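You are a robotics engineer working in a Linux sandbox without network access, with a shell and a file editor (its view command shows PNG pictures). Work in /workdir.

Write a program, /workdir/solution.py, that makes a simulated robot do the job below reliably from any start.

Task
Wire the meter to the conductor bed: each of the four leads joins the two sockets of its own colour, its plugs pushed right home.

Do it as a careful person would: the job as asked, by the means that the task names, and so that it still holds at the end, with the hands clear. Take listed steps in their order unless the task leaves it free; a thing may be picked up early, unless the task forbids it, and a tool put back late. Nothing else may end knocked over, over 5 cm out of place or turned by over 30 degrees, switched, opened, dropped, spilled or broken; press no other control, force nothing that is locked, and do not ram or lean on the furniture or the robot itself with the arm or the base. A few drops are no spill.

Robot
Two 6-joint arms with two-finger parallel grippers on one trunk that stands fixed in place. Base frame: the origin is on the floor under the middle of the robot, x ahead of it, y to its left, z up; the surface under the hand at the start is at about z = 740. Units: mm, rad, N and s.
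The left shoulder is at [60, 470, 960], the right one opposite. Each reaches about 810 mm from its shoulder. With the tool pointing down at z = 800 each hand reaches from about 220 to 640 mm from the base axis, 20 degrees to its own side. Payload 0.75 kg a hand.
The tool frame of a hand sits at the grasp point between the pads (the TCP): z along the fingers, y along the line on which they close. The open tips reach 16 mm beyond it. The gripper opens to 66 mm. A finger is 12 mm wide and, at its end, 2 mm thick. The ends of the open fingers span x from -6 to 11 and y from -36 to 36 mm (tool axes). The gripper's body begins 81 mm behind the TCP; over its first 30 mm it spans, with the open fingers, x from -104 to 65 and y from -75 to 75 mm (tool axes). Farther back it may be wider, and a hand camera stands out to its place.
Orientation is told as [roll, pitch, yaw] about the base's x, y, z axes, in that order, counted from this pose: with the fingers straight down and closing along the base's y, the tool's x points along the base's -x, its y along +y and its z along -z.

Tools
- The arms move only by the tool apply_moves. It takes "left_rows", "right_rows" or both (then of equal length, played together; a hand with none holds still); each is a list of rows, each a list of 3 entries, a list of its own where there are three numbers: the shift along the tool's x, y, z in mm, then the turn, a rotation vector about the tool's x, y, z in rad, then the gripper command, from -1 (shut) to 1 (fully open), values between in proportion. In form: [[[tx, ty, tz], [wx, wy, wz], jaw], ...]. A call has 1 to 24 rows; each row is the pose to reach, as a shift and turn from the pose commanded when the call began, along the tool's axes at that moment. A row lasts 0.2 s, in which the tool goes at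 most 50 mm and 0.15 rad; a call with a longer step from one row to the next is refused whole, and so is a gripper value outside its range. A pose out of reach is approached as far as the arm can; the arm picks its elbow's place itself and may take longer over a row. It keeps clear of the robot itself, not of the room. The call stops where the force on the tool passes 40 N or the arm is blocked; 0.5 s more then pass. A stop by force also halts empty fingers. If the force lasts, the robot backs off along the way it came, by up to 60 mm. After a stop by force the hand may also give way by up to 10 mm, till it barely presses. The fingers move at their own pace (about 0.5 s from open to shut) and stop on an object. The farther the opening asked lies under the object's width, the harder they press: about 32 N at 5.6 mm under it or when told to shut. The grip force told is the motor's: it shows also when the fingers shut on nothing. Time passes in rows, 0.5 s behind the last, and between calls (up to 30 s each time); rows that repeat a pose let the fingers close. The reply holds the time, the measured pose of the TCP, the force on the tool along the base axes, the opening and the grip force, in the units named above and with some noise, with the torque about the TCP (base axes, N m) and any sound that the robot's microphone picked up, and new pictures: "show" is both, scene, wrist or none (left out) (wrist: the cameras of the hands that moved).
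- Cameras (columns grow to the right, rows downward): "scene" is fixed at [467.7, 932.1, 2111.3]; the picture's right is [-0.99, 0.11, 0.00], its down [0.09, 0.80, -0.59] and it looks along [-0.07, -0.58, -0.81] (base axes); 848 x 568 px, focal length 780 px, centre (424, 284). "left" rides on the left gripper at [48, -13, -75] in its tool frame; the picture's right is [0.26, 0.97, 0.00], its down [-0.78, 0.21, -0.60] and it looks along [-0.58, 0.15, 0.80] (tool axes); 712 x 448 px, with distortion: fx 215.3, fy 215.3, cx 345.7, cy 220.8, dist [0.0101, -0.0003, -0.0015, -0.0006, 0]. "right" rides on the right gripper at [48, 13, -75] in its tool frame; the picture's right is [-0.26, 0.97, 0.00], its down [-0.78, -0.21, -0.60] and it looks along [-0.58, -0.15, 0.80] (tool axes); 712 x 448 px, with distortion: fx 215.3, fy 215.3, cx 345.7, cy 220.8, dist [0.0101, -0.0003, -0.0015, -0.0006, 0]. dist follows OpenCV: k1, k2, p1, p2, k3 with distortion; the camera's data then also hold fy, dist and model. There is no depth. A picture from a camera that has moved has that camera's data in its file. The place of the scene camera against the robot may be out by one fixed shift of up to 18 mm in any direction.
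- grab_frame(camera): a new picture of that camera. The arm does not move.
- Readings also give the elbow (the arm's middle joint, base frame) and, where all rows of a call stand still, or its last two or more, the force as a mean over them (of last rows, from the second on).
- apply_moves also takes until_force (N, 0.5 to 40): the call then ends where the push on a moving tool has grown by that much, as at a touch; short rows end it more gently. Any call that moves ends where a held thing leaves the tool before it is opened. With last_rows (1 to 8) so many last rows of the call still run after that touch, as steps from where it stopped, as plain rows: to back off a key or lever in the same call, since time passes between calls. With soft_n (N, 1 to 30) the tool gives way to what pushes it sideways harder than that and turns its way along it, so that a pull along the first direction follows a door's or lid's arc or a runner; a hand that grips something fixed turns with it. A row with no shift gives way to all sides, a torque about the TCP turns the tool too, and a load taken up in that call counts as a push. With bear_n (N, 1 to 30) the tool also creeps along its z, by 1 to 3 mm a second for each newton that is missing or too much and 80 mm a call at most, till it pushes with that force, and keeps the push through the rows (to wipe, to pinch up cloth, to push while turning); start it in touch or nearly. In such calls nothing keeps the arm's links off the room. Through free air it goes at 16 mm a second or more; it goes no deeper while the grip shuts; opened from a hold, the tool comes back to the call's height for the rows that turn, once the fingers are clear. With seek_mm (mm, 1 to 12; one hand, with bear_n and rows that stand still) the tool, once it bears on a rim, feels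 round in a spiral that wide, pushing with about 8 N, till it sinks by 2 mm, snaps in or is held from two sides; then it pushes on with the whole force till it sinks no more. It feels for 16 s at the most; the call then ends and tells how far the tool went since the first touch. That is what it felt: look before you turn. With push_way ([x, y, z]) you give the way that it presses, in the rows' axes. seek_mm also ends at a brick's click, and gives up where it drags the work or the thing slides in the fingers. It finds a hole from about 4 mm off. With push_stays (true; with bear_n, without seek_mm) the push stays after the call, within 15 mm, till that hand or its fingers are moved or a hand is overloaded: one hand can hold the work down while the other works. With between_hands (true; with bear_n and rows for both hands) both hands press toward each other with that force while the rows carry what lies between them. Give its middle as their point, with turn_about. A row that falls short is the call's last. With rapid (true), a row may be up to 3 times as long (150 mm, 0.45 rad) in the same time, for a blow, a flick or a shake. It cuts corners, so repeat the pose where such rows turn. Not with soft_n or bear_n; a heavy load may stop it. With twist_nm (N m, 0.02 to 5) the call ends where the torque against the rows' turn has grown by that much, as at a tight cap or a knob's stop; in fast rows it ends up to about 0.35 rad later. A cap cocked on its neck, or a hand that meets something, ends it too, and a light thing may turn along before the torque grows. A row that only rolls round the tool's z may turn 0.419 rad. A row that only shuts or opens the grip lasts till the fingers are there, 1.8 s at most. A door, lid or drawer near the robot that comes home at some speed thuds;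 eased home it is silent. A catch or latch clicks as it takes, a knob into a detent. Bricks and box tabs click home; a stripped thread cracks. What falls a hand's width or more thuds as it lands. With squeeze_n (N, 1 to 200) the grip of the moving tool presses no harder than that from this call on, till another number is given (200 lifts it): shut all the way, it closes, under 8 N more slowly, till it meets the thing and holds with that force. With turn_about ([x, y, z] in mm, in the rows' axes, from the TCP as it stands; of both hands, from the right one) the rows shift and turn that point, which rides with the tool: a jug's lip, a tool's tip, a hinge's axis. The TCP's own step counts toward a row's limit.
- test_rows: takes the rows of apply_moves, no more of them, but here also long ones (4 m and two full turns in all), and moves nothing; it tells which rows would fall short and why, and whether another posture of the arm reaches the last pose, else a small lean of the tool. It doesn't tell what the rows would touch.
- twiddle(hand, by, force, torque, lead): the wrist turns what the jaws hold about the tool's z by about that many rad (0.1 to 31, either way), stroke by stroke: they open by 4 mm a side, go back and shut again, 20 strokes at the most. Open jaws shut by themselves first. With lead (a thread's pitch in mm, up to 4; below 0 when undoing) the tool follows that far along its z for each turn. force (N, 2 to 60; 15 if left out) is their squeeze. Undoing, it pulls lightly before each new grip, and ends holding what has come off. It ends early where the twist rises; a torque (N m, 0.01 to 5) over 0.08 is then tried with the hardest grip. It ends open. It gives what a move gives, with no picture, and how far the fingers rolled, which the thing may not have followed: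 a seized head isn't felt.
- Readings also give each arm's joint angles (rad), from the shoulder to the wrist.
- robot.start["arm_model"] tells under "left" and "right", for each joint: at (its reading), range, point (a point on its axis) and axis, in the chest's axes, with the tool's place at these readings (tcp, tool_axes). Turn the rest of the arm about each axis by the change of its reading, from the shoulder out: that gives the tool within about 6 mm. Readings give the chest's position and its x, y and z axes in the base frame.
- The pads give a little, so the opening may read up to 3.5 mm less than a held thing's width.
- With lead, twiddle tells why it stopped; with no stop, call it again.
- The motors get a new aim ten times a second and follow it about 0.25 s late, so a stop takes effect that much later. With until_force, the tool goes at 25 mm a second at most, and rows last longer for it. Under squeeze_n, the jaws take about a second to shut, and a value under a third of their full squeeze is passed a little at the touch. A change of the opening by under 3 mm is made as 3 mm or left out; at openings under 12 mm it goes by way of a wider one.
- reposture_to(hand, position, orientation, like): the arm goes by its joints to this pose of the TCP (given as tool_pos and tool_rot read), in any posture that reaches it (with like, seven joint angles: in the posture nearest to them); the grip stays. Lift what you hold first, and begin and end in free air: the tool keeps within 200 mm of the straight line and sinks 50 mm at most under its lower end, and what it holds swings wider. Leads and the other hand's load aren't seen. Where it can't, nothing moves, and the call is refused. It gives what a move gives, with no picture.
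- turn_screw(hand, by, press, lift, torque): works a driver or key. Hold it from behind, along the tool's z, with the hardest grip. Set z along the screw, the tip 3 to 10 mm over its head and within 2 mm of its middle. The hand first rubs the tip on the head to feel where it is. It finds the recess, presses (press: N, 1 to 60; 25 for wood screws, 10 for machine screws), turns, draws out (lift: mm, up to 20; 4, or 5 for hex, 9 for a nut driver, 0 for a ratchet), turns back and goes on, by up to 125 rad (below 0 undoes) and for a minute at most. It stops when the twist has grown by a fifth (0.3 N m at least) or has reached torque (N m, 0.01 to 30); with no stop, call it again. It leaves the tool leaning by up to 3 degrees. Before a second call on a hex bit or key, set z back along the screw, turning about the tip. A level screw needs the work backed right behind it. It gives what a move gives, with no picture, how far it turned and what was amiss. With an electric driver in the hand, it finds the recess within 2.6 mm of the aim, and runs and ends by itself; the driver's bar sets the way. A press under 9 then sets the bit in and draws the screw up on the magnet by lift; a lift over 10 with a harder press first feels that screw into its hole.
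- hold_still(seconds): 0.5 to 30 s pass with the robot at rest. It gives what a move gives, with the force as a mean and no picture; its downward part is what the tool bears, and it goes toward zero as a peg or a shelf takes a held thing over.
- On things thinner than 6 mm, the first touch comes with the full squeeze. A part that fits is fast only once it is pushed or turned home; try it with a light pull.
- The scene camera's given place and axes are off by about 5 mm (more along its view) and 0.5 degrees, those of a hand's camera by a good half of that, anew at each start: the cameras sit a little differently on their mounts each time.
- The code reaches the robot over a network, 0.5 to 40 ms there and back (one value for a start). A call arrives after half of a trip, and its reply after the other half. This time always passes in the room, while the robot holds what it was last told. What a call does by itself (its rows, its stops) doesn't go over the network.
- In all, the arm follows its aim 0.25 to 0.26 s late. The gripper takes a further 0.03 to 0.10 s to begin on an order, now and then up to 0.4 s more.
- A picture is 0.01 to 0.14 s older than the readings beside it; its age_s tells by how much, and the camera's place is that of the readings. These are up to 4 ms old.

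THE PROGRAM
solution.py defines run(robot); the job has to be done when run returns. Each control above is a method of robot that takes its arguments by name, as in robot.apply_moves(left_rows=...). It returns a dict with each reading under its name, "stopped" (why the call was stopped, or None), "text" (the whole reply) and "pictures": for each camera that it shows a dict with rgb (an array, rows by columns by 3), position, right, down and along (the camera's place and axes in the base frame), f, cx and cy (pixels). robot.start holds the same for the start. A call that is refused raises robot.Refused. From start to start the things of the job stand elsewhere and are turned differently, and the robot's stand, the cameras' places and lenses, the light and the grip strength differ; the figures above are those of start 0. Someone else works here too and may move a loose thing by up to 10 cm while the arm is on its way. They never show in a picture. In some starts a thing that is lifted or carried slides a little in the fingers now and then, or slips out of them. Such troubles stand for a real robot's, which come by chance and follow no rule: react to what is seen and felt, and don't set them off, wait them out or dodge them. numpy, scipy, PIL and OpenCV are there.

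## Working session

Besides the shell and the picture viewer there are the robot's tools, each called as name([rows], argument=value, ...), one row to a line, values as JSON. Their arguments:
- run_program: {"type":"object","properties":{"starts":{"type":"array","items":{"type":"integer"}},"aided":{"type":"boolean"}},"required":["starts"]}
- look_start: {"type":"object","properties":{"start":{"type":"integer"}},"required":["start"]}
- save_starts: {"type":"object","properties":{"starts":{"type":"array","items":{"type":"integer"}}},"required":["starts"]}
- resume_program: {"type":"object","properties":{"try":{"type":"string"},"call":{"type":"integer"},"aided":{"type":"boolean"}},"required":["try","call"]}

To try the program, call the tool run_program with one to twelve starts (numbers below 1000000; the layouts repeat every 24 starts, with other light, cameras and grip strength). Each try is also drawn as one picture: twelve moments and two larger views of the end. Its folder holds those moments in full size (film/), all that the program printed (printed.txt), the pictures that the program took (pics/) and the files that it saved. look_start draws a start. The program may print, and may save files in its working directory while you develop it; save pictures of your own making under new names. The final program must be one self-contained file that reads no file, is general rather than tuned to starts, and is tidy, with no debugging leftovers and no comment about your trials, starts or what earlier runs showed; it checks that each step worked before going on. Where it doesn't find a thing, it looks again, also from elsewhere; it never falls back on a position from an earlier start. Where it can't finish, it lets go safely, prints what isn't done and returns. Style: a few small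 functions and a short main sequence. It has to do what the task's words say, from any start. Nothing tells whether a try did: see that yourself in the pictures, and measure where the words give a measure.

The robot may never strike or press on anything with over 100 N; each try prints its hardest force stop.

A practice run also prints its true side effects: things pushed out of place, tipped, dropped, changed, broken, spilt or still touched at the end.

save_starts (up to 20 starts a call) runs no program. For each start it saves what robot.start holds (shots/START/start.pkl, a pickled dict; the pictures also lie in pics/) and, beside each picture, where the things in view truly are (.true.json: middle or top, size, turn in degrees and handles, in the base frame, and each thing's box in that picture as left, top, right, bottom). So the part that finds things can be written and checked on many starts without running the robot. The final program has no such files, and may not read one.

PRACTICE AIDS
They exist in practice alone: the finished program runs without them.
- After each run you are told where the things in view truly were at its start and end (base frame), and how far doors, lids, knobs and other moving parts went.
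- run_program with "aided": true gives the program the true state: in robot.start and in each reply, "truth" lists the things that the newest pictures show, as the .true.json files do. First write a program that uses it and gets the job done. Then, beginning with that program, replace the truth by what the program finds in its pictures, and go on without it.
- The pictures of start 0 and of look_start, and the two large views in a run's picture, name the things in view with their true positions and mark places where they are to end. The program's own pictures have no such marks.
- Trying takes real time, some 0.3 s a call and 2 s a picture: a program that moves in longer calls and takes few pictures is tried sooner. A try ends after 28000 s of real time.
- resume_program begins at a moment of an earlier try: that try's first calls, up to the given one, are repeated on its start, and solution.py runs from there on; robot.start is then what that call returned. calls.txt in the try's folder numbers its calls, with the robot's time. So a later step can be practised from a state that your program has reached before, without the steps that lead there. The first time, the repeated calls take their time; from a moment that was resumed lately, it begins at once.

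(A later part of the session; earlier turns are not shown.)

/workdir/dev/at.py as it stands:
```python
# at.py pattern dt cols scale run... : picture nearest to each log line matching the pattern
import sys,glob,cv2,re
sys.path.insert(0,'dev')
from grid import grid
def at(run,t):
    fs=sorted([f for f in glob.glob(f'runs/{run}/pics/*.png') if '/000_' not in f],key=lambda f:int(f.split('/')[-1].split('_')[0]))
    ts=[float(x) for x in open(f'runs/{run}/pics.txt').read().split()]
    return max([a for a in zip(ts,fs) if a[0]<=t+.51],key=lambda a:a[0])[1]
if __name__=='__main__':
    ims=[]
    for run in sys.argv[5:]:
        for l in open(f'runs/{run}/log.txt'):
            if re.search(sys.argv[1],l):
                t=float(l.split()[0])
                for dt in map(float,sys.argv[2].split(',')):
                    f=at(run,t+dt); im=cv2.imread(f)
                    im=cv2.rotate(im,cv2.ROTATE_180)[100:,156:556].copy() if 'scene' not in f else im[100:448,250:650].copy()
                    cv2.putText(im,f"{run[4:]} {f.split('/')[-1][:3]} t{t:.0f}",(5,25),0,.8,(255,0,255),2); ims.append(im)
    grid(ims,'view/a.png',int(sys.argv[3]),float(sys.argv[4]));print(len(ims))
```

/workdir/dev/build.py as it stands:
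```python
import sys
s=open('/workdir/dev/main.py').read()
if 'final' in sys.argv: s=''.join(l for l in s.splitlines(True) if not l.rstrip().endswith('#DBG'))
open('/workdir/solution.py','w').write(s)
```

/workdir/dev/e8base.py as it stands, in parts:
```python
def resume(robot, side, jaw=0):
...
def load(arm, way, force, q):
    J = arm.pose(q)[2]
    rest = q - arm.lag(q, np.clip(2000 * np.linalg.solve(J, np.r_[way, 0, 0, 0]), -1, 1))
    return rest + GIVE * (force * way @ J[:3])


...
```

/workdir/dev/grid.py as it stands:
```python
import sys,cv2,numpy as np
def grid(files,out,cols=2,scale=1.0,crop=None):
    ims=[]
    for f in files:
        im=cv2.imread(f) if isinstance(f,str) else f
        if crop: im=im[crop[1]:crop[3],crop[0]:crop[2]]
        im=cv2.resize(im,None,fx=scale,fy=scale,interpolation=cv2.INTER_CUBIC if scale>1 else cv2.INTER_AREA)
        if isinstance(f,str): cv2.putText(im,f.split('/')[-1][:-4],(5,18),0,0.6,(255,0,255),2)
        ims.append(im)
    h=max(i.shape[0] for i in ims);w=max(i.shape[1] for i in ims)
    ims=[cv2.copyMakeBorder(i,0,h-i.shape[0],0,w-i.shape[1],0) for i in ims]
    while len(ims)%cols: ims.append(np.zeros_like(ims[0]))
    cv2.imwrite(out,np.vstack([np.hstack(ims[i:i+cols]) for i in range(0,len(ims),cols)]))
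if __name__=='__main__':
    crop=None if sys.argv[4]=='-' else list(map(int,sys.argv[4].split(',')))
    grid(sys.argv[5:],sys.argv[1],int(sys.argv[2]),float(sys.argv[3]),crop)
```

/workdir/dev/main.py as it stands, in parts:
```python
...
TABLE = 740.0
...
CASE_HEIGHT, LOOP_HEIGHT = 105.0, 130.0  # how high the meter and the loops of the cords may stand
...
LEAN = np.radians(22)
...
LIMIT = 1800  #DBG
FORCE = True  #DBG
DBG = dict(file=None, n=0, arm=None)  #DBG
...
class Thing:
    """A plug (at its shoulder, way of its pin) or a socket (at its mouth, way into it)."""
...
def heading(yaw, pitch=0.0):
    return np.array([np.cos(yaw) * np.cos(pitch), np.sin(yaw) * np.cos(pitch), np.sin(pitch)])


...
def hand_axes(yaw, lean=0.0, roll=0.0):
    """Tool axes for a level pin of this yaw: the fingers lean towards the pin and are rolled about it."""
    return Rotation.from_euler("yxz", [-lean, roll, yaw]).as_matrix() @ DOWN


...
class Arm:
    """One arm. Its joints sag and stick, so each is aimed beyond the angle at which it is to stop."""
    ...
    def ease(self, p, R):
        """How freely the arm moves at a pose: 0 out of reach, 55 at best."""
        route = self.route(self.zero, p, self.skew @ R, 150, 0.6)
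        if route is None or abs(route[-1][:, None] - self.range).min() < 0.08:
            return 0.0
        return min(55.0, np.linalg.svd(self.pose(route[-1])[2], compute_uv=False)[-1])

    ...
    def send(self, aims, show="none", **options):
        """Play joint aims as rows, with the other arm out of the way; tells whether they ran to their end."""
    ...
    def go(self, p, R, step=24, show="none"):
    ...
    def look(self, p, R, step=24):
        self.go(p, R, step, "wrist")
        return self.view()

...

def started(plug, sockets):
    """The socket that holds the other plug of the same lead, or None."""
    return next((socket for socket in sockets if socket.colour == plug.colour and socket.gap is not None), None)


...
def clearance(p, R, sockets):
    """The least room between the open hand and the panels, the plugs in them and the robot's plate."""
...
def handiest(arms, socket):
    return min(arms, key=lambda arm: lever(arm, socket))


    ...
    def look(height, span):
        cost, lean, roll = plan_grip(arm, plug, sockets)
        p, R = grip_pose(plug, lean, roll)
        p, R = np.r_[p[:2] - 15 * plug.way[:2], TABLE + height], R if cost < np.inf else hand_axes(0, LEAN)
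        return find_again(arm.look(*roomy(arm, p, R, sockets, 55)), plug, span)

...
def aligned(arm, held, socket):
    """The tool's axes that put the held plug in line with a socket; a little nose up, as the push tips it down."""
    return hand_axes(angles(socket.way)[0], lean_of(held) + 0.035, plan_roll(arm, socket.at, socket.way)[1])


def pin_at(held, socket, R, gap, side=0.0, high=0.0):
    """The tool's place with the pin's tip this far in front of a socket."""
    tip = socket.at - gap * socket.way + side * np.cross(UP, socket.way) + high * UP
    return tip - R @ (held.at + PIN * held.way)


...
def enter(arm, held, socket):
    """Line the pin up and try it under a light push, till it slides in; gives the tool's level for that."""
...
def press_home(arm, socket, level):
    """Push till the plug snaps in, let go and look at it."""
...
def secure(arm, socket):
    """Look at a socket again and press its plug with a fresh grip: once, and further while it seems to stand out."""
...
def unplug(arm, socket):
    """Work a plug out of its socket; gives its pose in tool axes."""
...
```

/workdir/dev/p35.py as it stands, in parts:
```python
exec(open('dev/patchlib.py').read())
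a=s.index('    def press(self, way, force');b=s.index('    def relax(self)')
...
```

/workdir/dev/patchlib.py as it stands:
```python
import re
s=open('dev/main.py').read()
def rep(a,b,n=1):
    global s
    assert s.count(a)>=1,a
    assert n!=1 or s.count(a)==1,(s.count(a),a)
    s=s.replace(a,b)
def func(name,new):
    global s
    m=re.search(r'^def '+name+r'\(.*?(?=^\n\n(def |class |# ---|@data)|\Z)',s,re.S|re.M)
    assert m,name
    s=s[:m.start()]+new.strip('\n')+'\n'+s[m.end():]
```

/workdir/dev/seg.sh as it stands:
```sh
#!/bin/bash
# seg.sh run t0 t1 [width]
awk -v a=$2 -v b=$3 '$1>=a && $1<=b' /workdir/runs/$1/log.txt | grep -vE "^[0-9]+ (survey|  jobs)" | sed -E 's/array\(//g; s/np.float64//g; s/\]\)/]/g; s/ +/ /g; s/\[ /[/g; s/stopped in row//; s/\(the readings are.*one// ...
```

```bash
cd /workdir; cat > dev/t40.py <<'EOF'
import pickle,numpy as np,cv2,sys
sys.path.insert(0,'dev')
from grid import grid
D=pickle.load(open('dev/pins.pkl','rb'))
def metric(d):
    return max((float(S[4:17,[4,7,10]].astype(float).min(1).max()),c) for c,S in d[3].items() if c!=d[2])
def metric2(d):
    return max((float((S[5:17,4:11]>0.1).mean()),c) for c,S in d[3].items() if c!=d[2])
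m=[(*metric2(d),metric(d)[0],d) for d in D];m.sort(key=lambda a:-a[0])
ims=[]
for a,c,b,d in m[:32]:
    im=cv2.resize(cv2.rotate(d[4][...,::-1].copy(),cv2.ROTATE_180),(240,240),interpolation=cv2.INTER_CUBIC)
    cv2.putText(im,f"{d[0][:3]}_{d[0][9:]} {d[1]:.0f}",(3,16),0,.55,(255,0,255),2);cv2.putText(im,f"{c} {a:.2f} {b:.2f}",(3,232),0,.55,(255,0,255),2);ims.append(im)
grid(ims,'view/a.png',8,.9)
EOF
python3 dev/t40.py
```

```text
(no output)
```

View /workdir/view/a.png

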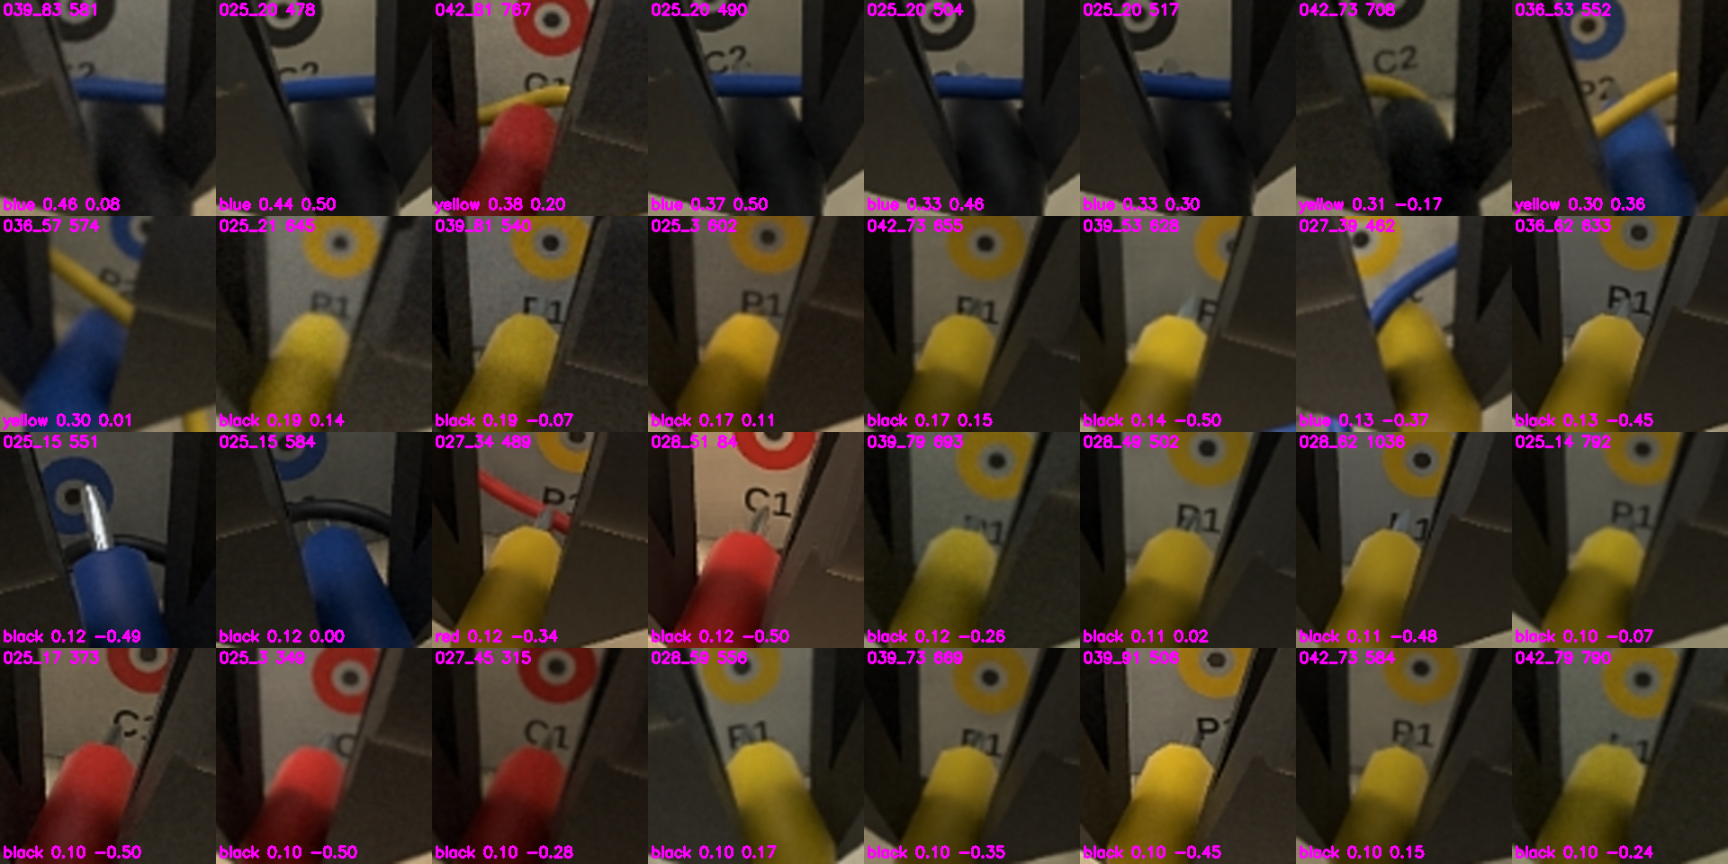

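```bash
cd /workdir; cat > dev/t41.py <<'EOF'
import sys,glob,cv2
sys.path.insert(0,'dev')
from grid import grid
from at import at
ims=[]
for run,t in (('039_start83',581),('025_start20',478),('042_start81',767),('042_start73',708),('036_start57',574),('027_start39',462),('025_start15',584)):
    fs=sorted([f for f in glob.glob(f'runs/{run}/pics/*.png') if '/000_' not in f],key=lambda f:int(f.split('/')[-1].split('_')[0]))
    k=fs.index(at(run,t))
    for f in fs[k-2:k+1]:
        im=cv2.rotate(cv2.imread(f),cv2.ROTATE_180)[140:400,206:506].copy()
        cv2.putText(im,f"{run[:3]}_{run[9:]} {f.split('/')[-1][:3]}",(5,20),0,.6,(255,0,255),2); ims.append(im)
grid(ims,'view/a.png',6,1.05)
EOF
python3 dev/t41.py
```

```text
(no output)
```

View /workdir/view/a.png

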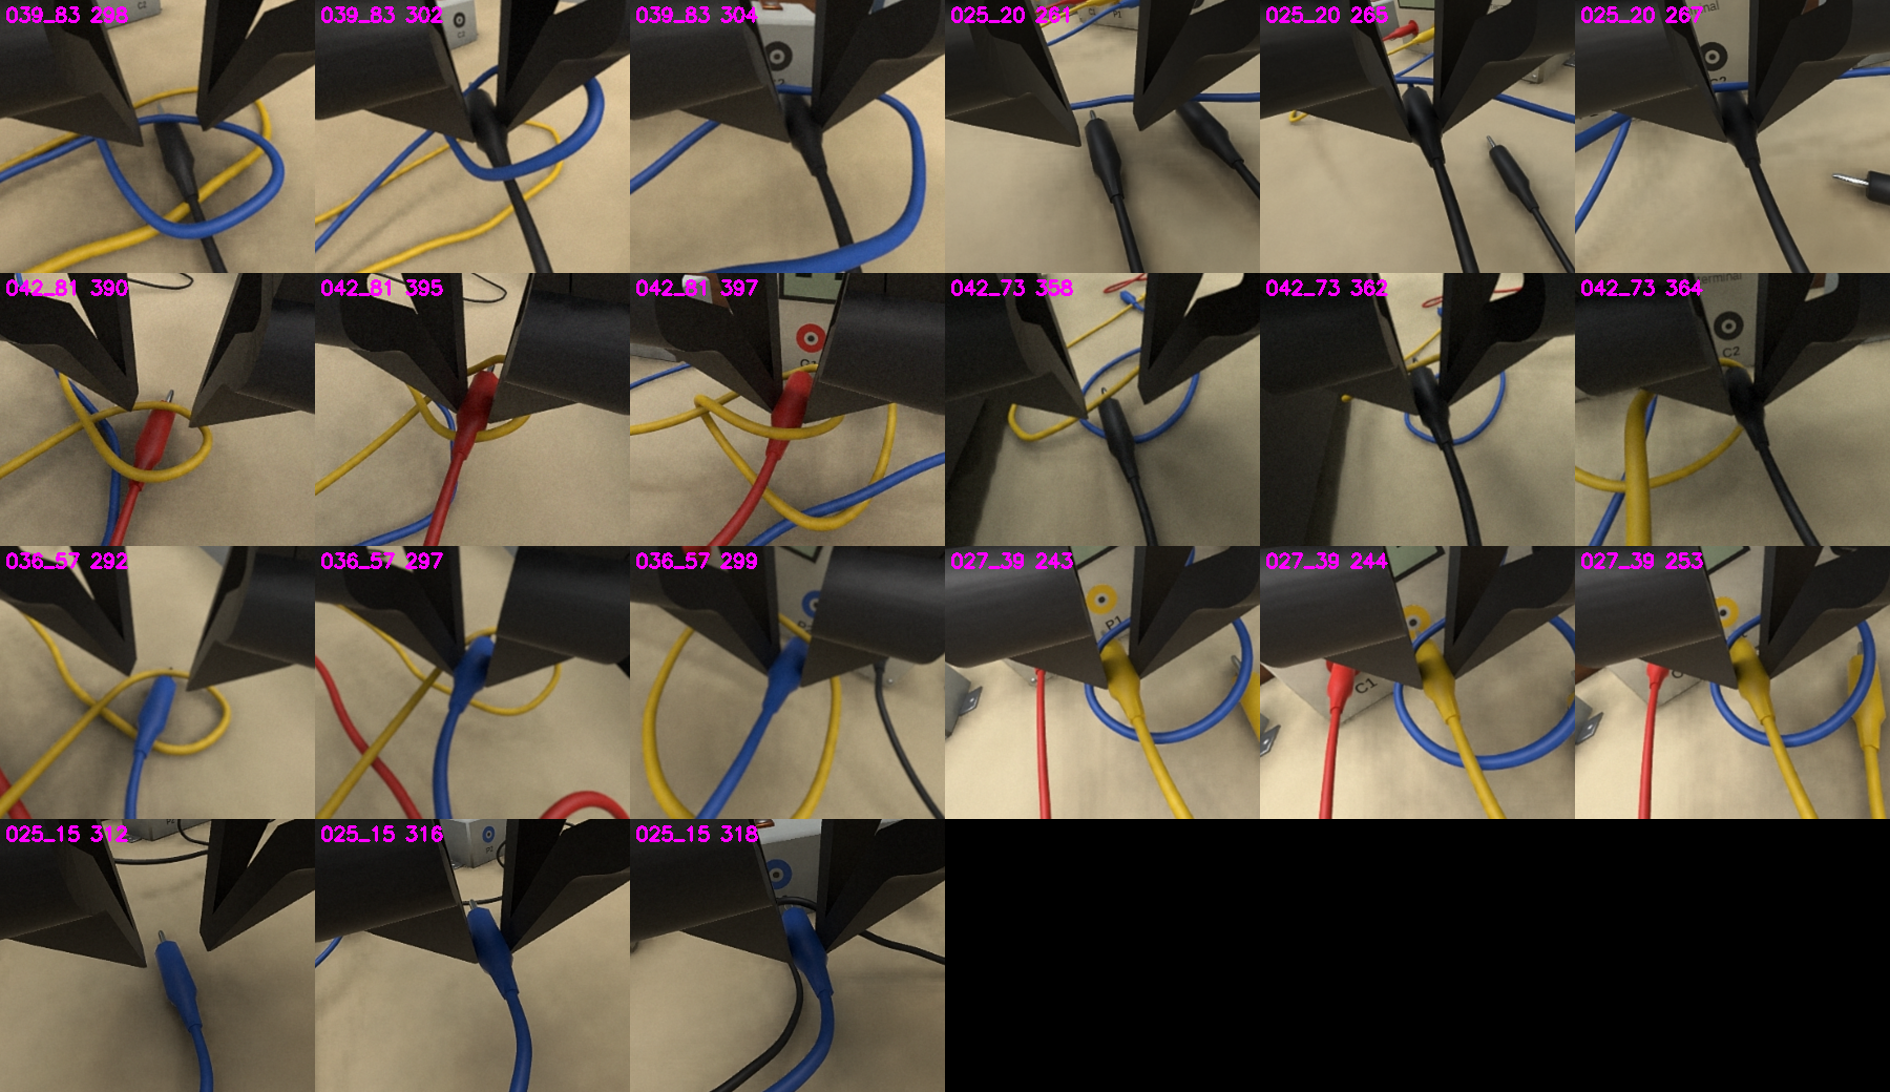

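```bash
cd /workdir; cat > dev/t36.py <<'EOF'
import pickle, types
exec(open('dev/main.py').read())
st = pickle.load(open('/workdir/shots/0/start.pkl', 'rb'))
robot = types.SimpleNamespace(start=st)
arm = Arm(robot, 'left')
S=[Thing('red',np.array([525,0,785.]),heading(0))]
for lean in (-0.3,-0.45,-0.6):
    print('lean', lean)
    for h in (100,130,160):
        print(h, [([round(arm.ease(np.array([x, y, TABLE + h]), hand_axes(0, lean))) for y in (-40,25, 75, 200, 430)], round(clearance(np.array([x, 0, TABLE + h]), hand_axes(0, lean),S))) for x in (290, 340, 390)])
EOF
python3 dev/t36.py; for a in "042_start73 700 704" "042_start81 755 763" "039_start83 568 577" "036_start57 562 570"; do set -- $a; echo $1; dev/seg.sh $1 $2 $3 100 | grep -E "held|shut"; awk -v a=$2 -v b=$3 '$2>=a && $2<=b {printf "%s:%s ", $1, $2}' runs/$1/calls.txt; echo; done; grep -h -E "^(746|563|552) JOB" runs/042_start81/log.txt runs/039_start83/log.txt runs/036_start57/log.txt
```

```text
lean -0.3
100 [([37, 55, 55, 55, 55], 85), ([0, 55, 55, 55, 55], 62), ([0, 32, 55, 55, 55], 42)]
130 [([32, 55, 55, 55, 55], 85), ([0, 55, 55, 55, 55], 72), ([0, 25, 55, 55, 55], 72)]
160 [([23, 55, 55, 55, 55], 98), ([0, 53, 55, 55, 55], 102), ([0, 7, 55, 55, 55], 79)]
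lean -0.45
100 [([0, 55, 55, 55, 55], 91), ([0, 49, 55, 55, 55], 56), ([0, 0, 51, 55, 55], 23)]
130 [([0, 55, 55, 55, 55], 91), ([0, 46, 55, 55, 55], 56), ([0, 0, 48, 55, 55], 53)]
160 [([0, 55, 55, 55, 55], 96), ([0, 41, 55, 55, 55], 83), ([0, 0, 44, 55, 55], 77)]
lean -0.6
100 [([0, 55, 55, 55, 55], 95), ([0, 33, 55, 55, 55], 53), ([0, 0, 33, 55, 55], 3)]
130 [([0, 55, 55, 55, 55], 95), ([0, 28, 55, 55, 55], 53), ([0, 0, 29, 55, 55], 33)]
160 [([0, 55, 55, 55, 55], 95), ([0, 19, 55, 55, 55], 63), ([0, 0, 19, 55, 55], 63)]
042_start73
700 shut [-1.14 0.72 -0.46] 11.6 32.7
702 held [15.13 -0.07 -1.16 -0.08 0. 0.85 0.88] 11.6 0.0
323:701.2 324:702.4 
042_start81
758 shut [-1.77 0.93 -0.68] 11.5 24.0
761 held [15.51 0.31 0.17 0. 0.01 0.92 0.84] 11.5 0.0
351:756.0 352:756.9 353:758.5 354:759.8 355:760.9 
039_start83
574 shut [3.87 1.61 0.73] 11.5 26.5
577 held [15.3 0.68 -1. -0.02 -0. 0.78 0.78] 11.5 0.0
258:569.1 259:571.2 260:573.2 261:574.5 262:575.8 
036_start57
565 shut [1.92 -1.31 -3.32] 11.4 33.0
567 held [15.93 0.69 -1.15 -0.06 -0.02 0.76 0.68] 11.4 0.0
254:562.5 255:563.4 256:564.8 257:566.1 258:567.2 
746 JOB left red [312.62  59.   746.2 ] -> [522.02  82.37 783.05]
563 JOB right black [ 331.6  -245.97  746.2 ] -> [ 521.51 -375.34  784.57]
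552 JOB left blue [320.92  92.38 746.2 ] -> [527.53 -17.45 788.5 ]
```

```bash
cd /workdir; cat > dev/e8.py <<'EOF'

def run(robot):
    side = 'left' if robot.start['left_tool_pos'][2] < 850 else 'right'
    arm = resume(robot, side); arm.busy = True
    x, y = {702: (472, -27), 761: (522, 80), 576: (522, -376), 567: (525, -20)}[round(robot.start['time'])]
    arm.look(np.array([x - 180, arm.sign * max(arm.sign * y, 60), TABLE + 130]), hand_axes(0, -0.5))
    arm.send([arm.aim], "scene")
    arm.go(np.array([x - 95, y, 823]), hand_axes(0, LEAN))
    arm.look(np.array([x - 80, y, 798]), hand_axes(0, LEAN))
    arm.send([arm.aim], "scene")
EOF
cat dev/main.py dev/e8base.py dev/e8.py > solution.py
```

```text
(no output)
```

resume_program(try="042_start73", call=324)

```text
start 73: the program ran to its end; ended at 712 s after 5 calls; force stops 1, the hardest at 40 N; side effects: ohm black lead a is still touched; picture: runs/043_start73/film.png
truly, at the start (base frame, mm): blue meter lead middle [289.0, 219.0, 747.0]; blue banana plug middle [351.0, 75.0, 746.0], turned -44.0 degrees; blue banana plug middle [396.0, 104.0, 746.0], turned 179.0 degrees; red meter lead middle [333.0, 288.0, 743.0]; red banana plug middle [246.0, 155.0, 746.0], turned 38.0 degrees; red banana plug middle [295.0, 134.0, 746.0], turned 131.0 degrees; black meter lead middle [433.0, -275.0, 743.0]; black banana plug middle [353.0, -148.0, 746.0], turned -3.0 degrees; black banana plug middle [397.0, -117.0, 746.0], turned -102.0 degrees; yellow meter lead middle [234.0, -146.0, 743.0]; yellow banana plug middle [247.0, 13.0, 746.0], turned -78.0 degrees; yellow banana plug middle [299.0, -1.0, 746.0], turned -44.0 degrees
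truly, at the end (base frame, mm): blue meter lead middle [305.0, 59.0, 752.0]; blue banana plug middle [297.0, 208.0, 746.0], turned -1.0 degrees; blue banana plug middle [467.0, 25.0, 782.0], turned -98.0 degrees; red meter lead middle [358.0, 255.0, 760.0]; red banana plug middle [467.0, 380.0, 782.0], turned -89.0 degrees; red banana plug middle [467.0, 125.0, 782.0], turned 75.0 degrees; black meter lead middle [297.0, -164.0, 756.0]; black banana plug middle [405.0, -22.0, 786.0], turned 121.0 degrees; black banana plug middle [467.0, -280.0, 782.0], turned 90.0 degrees; yellow meter lead middle [276.0, 71.0, 752.0]; yellow banana plug middle [343.0, 207.0, 746.0], turned 128.0 degrees; yellow banana plug middle [467.0, 75.0, 782.0], turned -65.0 degrees
```

resume_program(try="042_start81", call=355)

```text
start 81: the program ran to its end; ended at 771 s after 5 calls; force stops 0; side effects: ohm red lead b is still touched; ohm yellow lead is still touched; picture: runs/044_start81/film.png
truly, at the start (base frame, mm): blue meter lead middle [500.0, 289.0, 743.0]; blue banana plug middle [450.0, 162.0, 746.0], turned -13.0 degrees; blue banana plug middle [492.0, 128.0, 746.0], turned 132.0 degrees; red meter lead middle [244.0, 251.0, 743.0]; red banana plug middle [253.0, 92.0, 746.0], turned 94.0 degrees; red banana plug middle [306.0, 104.0, 746.0], turned 91.0 degrees; black meter lead middle [483.0, -148.0, 743.0]; black banana plug middle [414.0, -16.0, 746.0], turned 2.0 degrees; black banana plug middle [460.0, 12.0, 746.0], turned -108.0 degrees; yellow meter lead middle [259.0, -225.0, 743.0]; yellow banana plug middle [237.0, -67.0, 746.0], turned -66.0 degrees; yellow banana plug middle [291.0, -69.0, 746.0], turned -32.0 degrees
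truly, at the end (base frame, mm): blue meter lead middle [424.0, 122.0, 752.0]; blue banana plug middle [517.0, -25.0, 782.0], turned 90.0 degrees; blue banana plug middle [519.0, 115.0, 746.0], turned 164.0 degrees; red meter lead middle [373.0, 214.0, 758.0]; red banana plug middle [517.0, 330.0, 782.0], turned -94.0 degrees; red banana plug middle [457.0, 66.0, 790.0], turned -158.0 degrees; black meter lead middle [376.0, -193.0, 758.0]; black banana plug middle [517.0, -75.0, 782.0], turned -92.0 degrees; black banana plug middle [517.0, -330.0, 782.0], turned -73.0 degrees; yellow meter lead middle [446.0, 100.0, 786.0]; yellow banana plug middle [517.0, 25.0, 782.0], turned 90.0 degrees; yellow banana plug middle [517.0, 230.0, 782.0], turned 79.0 degrees
```

resume_program(try="039_start83", call=263)

```text
start 83: the program crashed; ended at 577 s after 0 calls; force stops 1, the hardest at 40 N; side effects: ohm black lead a is still touched; ohm blue lead is still touched; picture: runs/045_start83/film.png
truly, at the start (base frame, mm): blue meter lead middle [401.0, 219.0, 743.0]; blue banana plug middle [465.0, 73.0, 746.0], turned 19.0 degrees; blue banana plug middle [510.0, 103.0, 746.0], turned -167.0 degrees; red meter lead middle [375.0, 210.0, 745.0]; red banana plug middle [272.0, 88.0, 746.0], turned -36.0 degrees; red banana plug middle [316.0, 63.0, 746.0], turned -23.0 degrees; black meter lead middle [515.0, -270.0, 783.0]; black banana plug middle [407.0, -174.0, 746.0], turned -140.0 degrees; black banana plug middle [451.0, -142.0, 746.0], turned 23.0 degrees; yellow meter lead middle [339.0, -199.0, 743.0]; yellow banana plug middle [339.0, -40.0, 746.0], turned -87.0 degrees; yellow banana plug middle [392.0, -50.0, 746.0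], turned -37.0 degrees
truly, at the end (base frame, mm): blue meter lead middle [348.0, -215.0, 792.0]; blue banana plug middle [517.0, -280.0, 782.0], turned -88.0 degrees; blue banana plug middle [353.0, -56.0, 746.0], turned -106.0 degrees; red meter lead middle [374.0, 155.0, 758.0]; red banana plug middle [517.0, 25.0, 782.0], turned 93.0 degrees; red banana plug middle [517.0, 280.0, 782.0], turned -90.0 degrees; black meter lead middle [309.0, -98.0, 770.0]; black banana plug middle [314.0, -233.0, 808.0], turned 60.0 degrees; black banana plug middle [517.0, -125.0, 782.0], turned 91.0 degrees; yellow meter lead middle [342.0, -201.0, 743.0]; yellow banana plug middle [371.0, -52.0, 746.0], turned -23.0 degrees; yellow banana plug middle [392.0, -50.0, 746.0], turned -42.0 degrees
Traceback (most recent call last):
  File "solution.py", line 1373, in run
    x, y = {702: (472, -27), 761: (522, 80), 576: (522, -376), 567: (525, -20)}[round(robot.start['time'])]
           ~~~~~~~~~~~~~~~~~~~~~~~~~~~~~~~~~~~~~~~~~~~~~~~~~~~~~~~~~~~~~~~~~~~~^^^^^^^^^^^^^^^^^^^^^^^^^^^^
KeyError: 577
```

```bash
cd /workdir; cat > dev/last.py <<'EOF'
import sys,glob,cv2
sys.path.insert(0,'dev')
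from grid import grid
ims=[]
n=int(sys.argv[1])
for run in sys.argv[2:]:
    fs=sorted([f for f in glob.glob(f'runs/{run}/pics/*.png') if '/000_' not in f],key=lambda f:int(f.split('/')[-1].split('_')[0]))
    for f in fs[-n:]:
        im=cv2.imread(f); im=cv2.rotate(im,cv2.ROTATE_180)[100:,156:556].copy() if 'scene' not in f else im[100:448,250:650].copy()
        cv2.putText(im,f"{run} {f.split('/')[-1][:3]}",(5,20),0,.6,(255,0,255),2); ims.append(im)
grid(ims,'view/a.png',n,1.0)
EOF
ls runs | tail -3; python3 dev/last.py 4 043_start73 044_start81 045_start83
```

```text
043_start73
044_start81
045_start83
```

View /workdir/view/a.png

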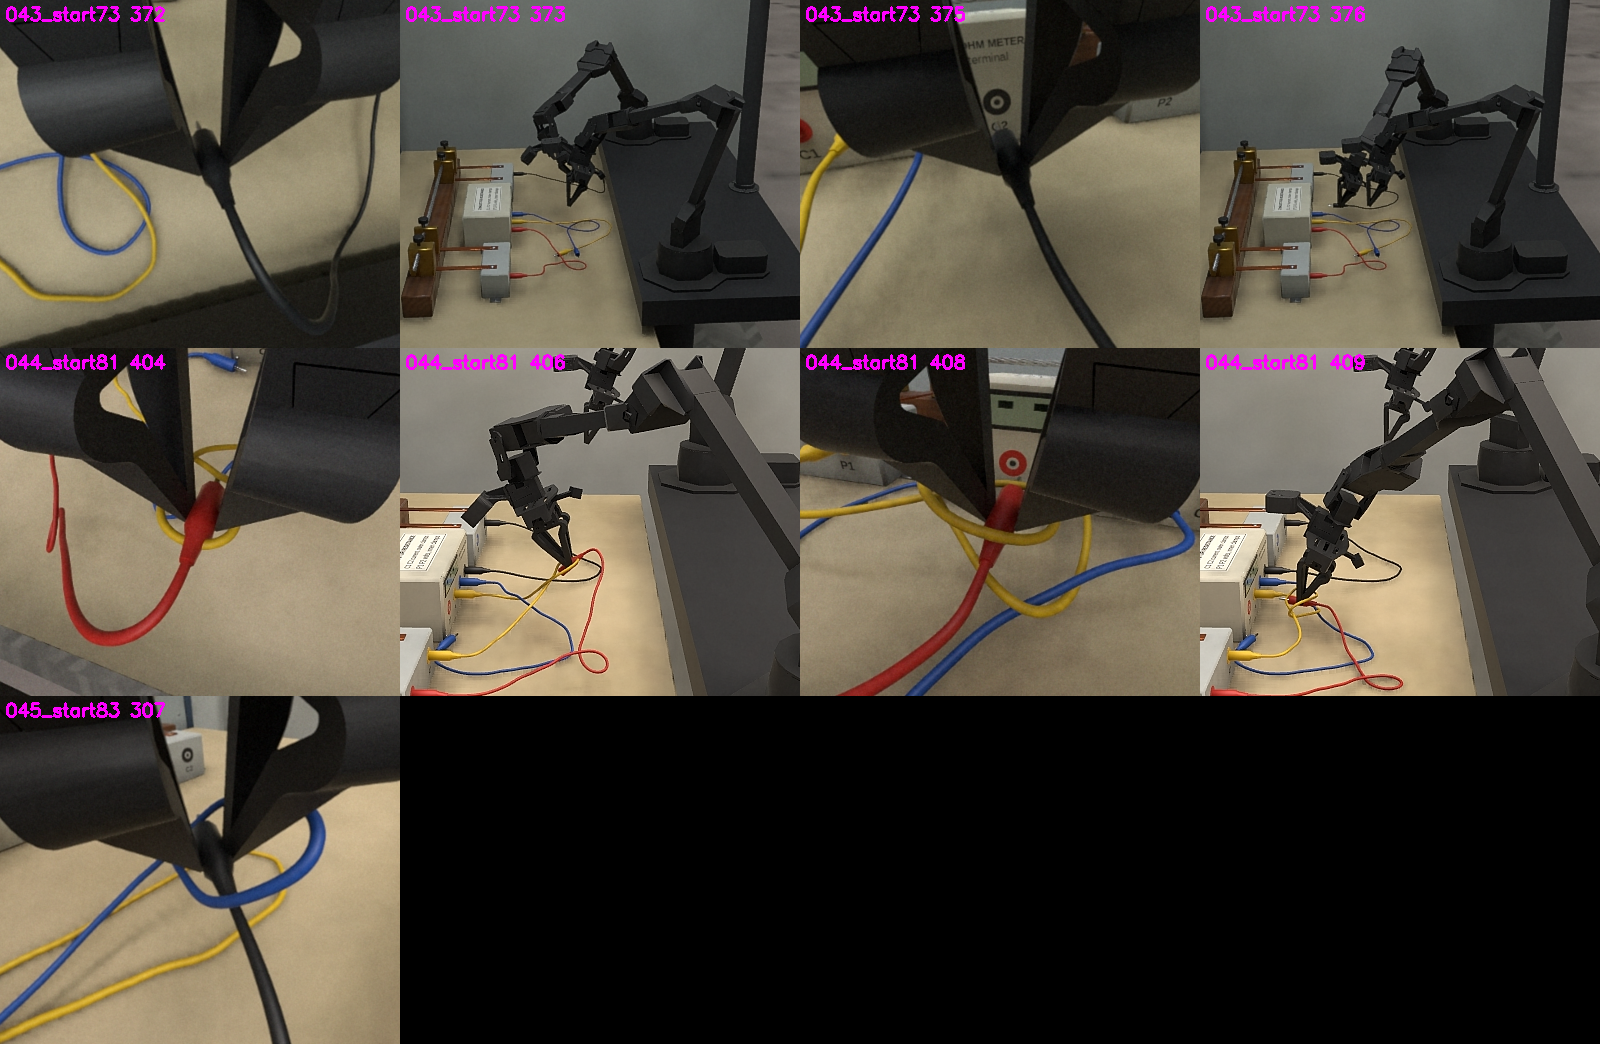

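```bash
cd /workdir; python3 - <<'EOF'
exec(open('dev/patchlib.py').read())
func('plug_in','''
def plug_in(arm, held, socket, spare=2):
    """Carry a plug to its socket, tipping off any cord that hangs on its pin. One that will not go home starts anew."""
    side = arm.sign * max(arm.sign * socket.at[1], 60)
    arm.go(np.array([socket.at[0] - 185, side, TABLE + LOOP_HEIGHT]), hand_axes(0, -0.5))
    R = aligned(arm, held, socket)
    arm.go(pin_at(held, socket, R, 60, high=25), R)
    arm.snapped = False
    level = enter(arm, held, socket)
    socket.gap = 5.0
    press_home(arm, socket, level)
    arm = handiest((arm, arm.other), socket)
    if stands_out(socket):
        secure(arm, socket)
    if stands_out(socket) and spare:
        plug_in(arm, unplug(arm, socket), socket, spare - 1)
''')
rep('''def started(plug, sockets):''','''def stands_out(socket):
    return socket.gap is not None and not socket.home


def started(plug, sockets):''')
rep("FORCE = True","FORCE = False")
open('dev/main.py','w').write(s)
EOF
python3 dev/build.py; cp dev/main.py dev/main_046.py; awk 'length>120 && !/#DBG/' dev/main.py
```

```text
(no output)
```

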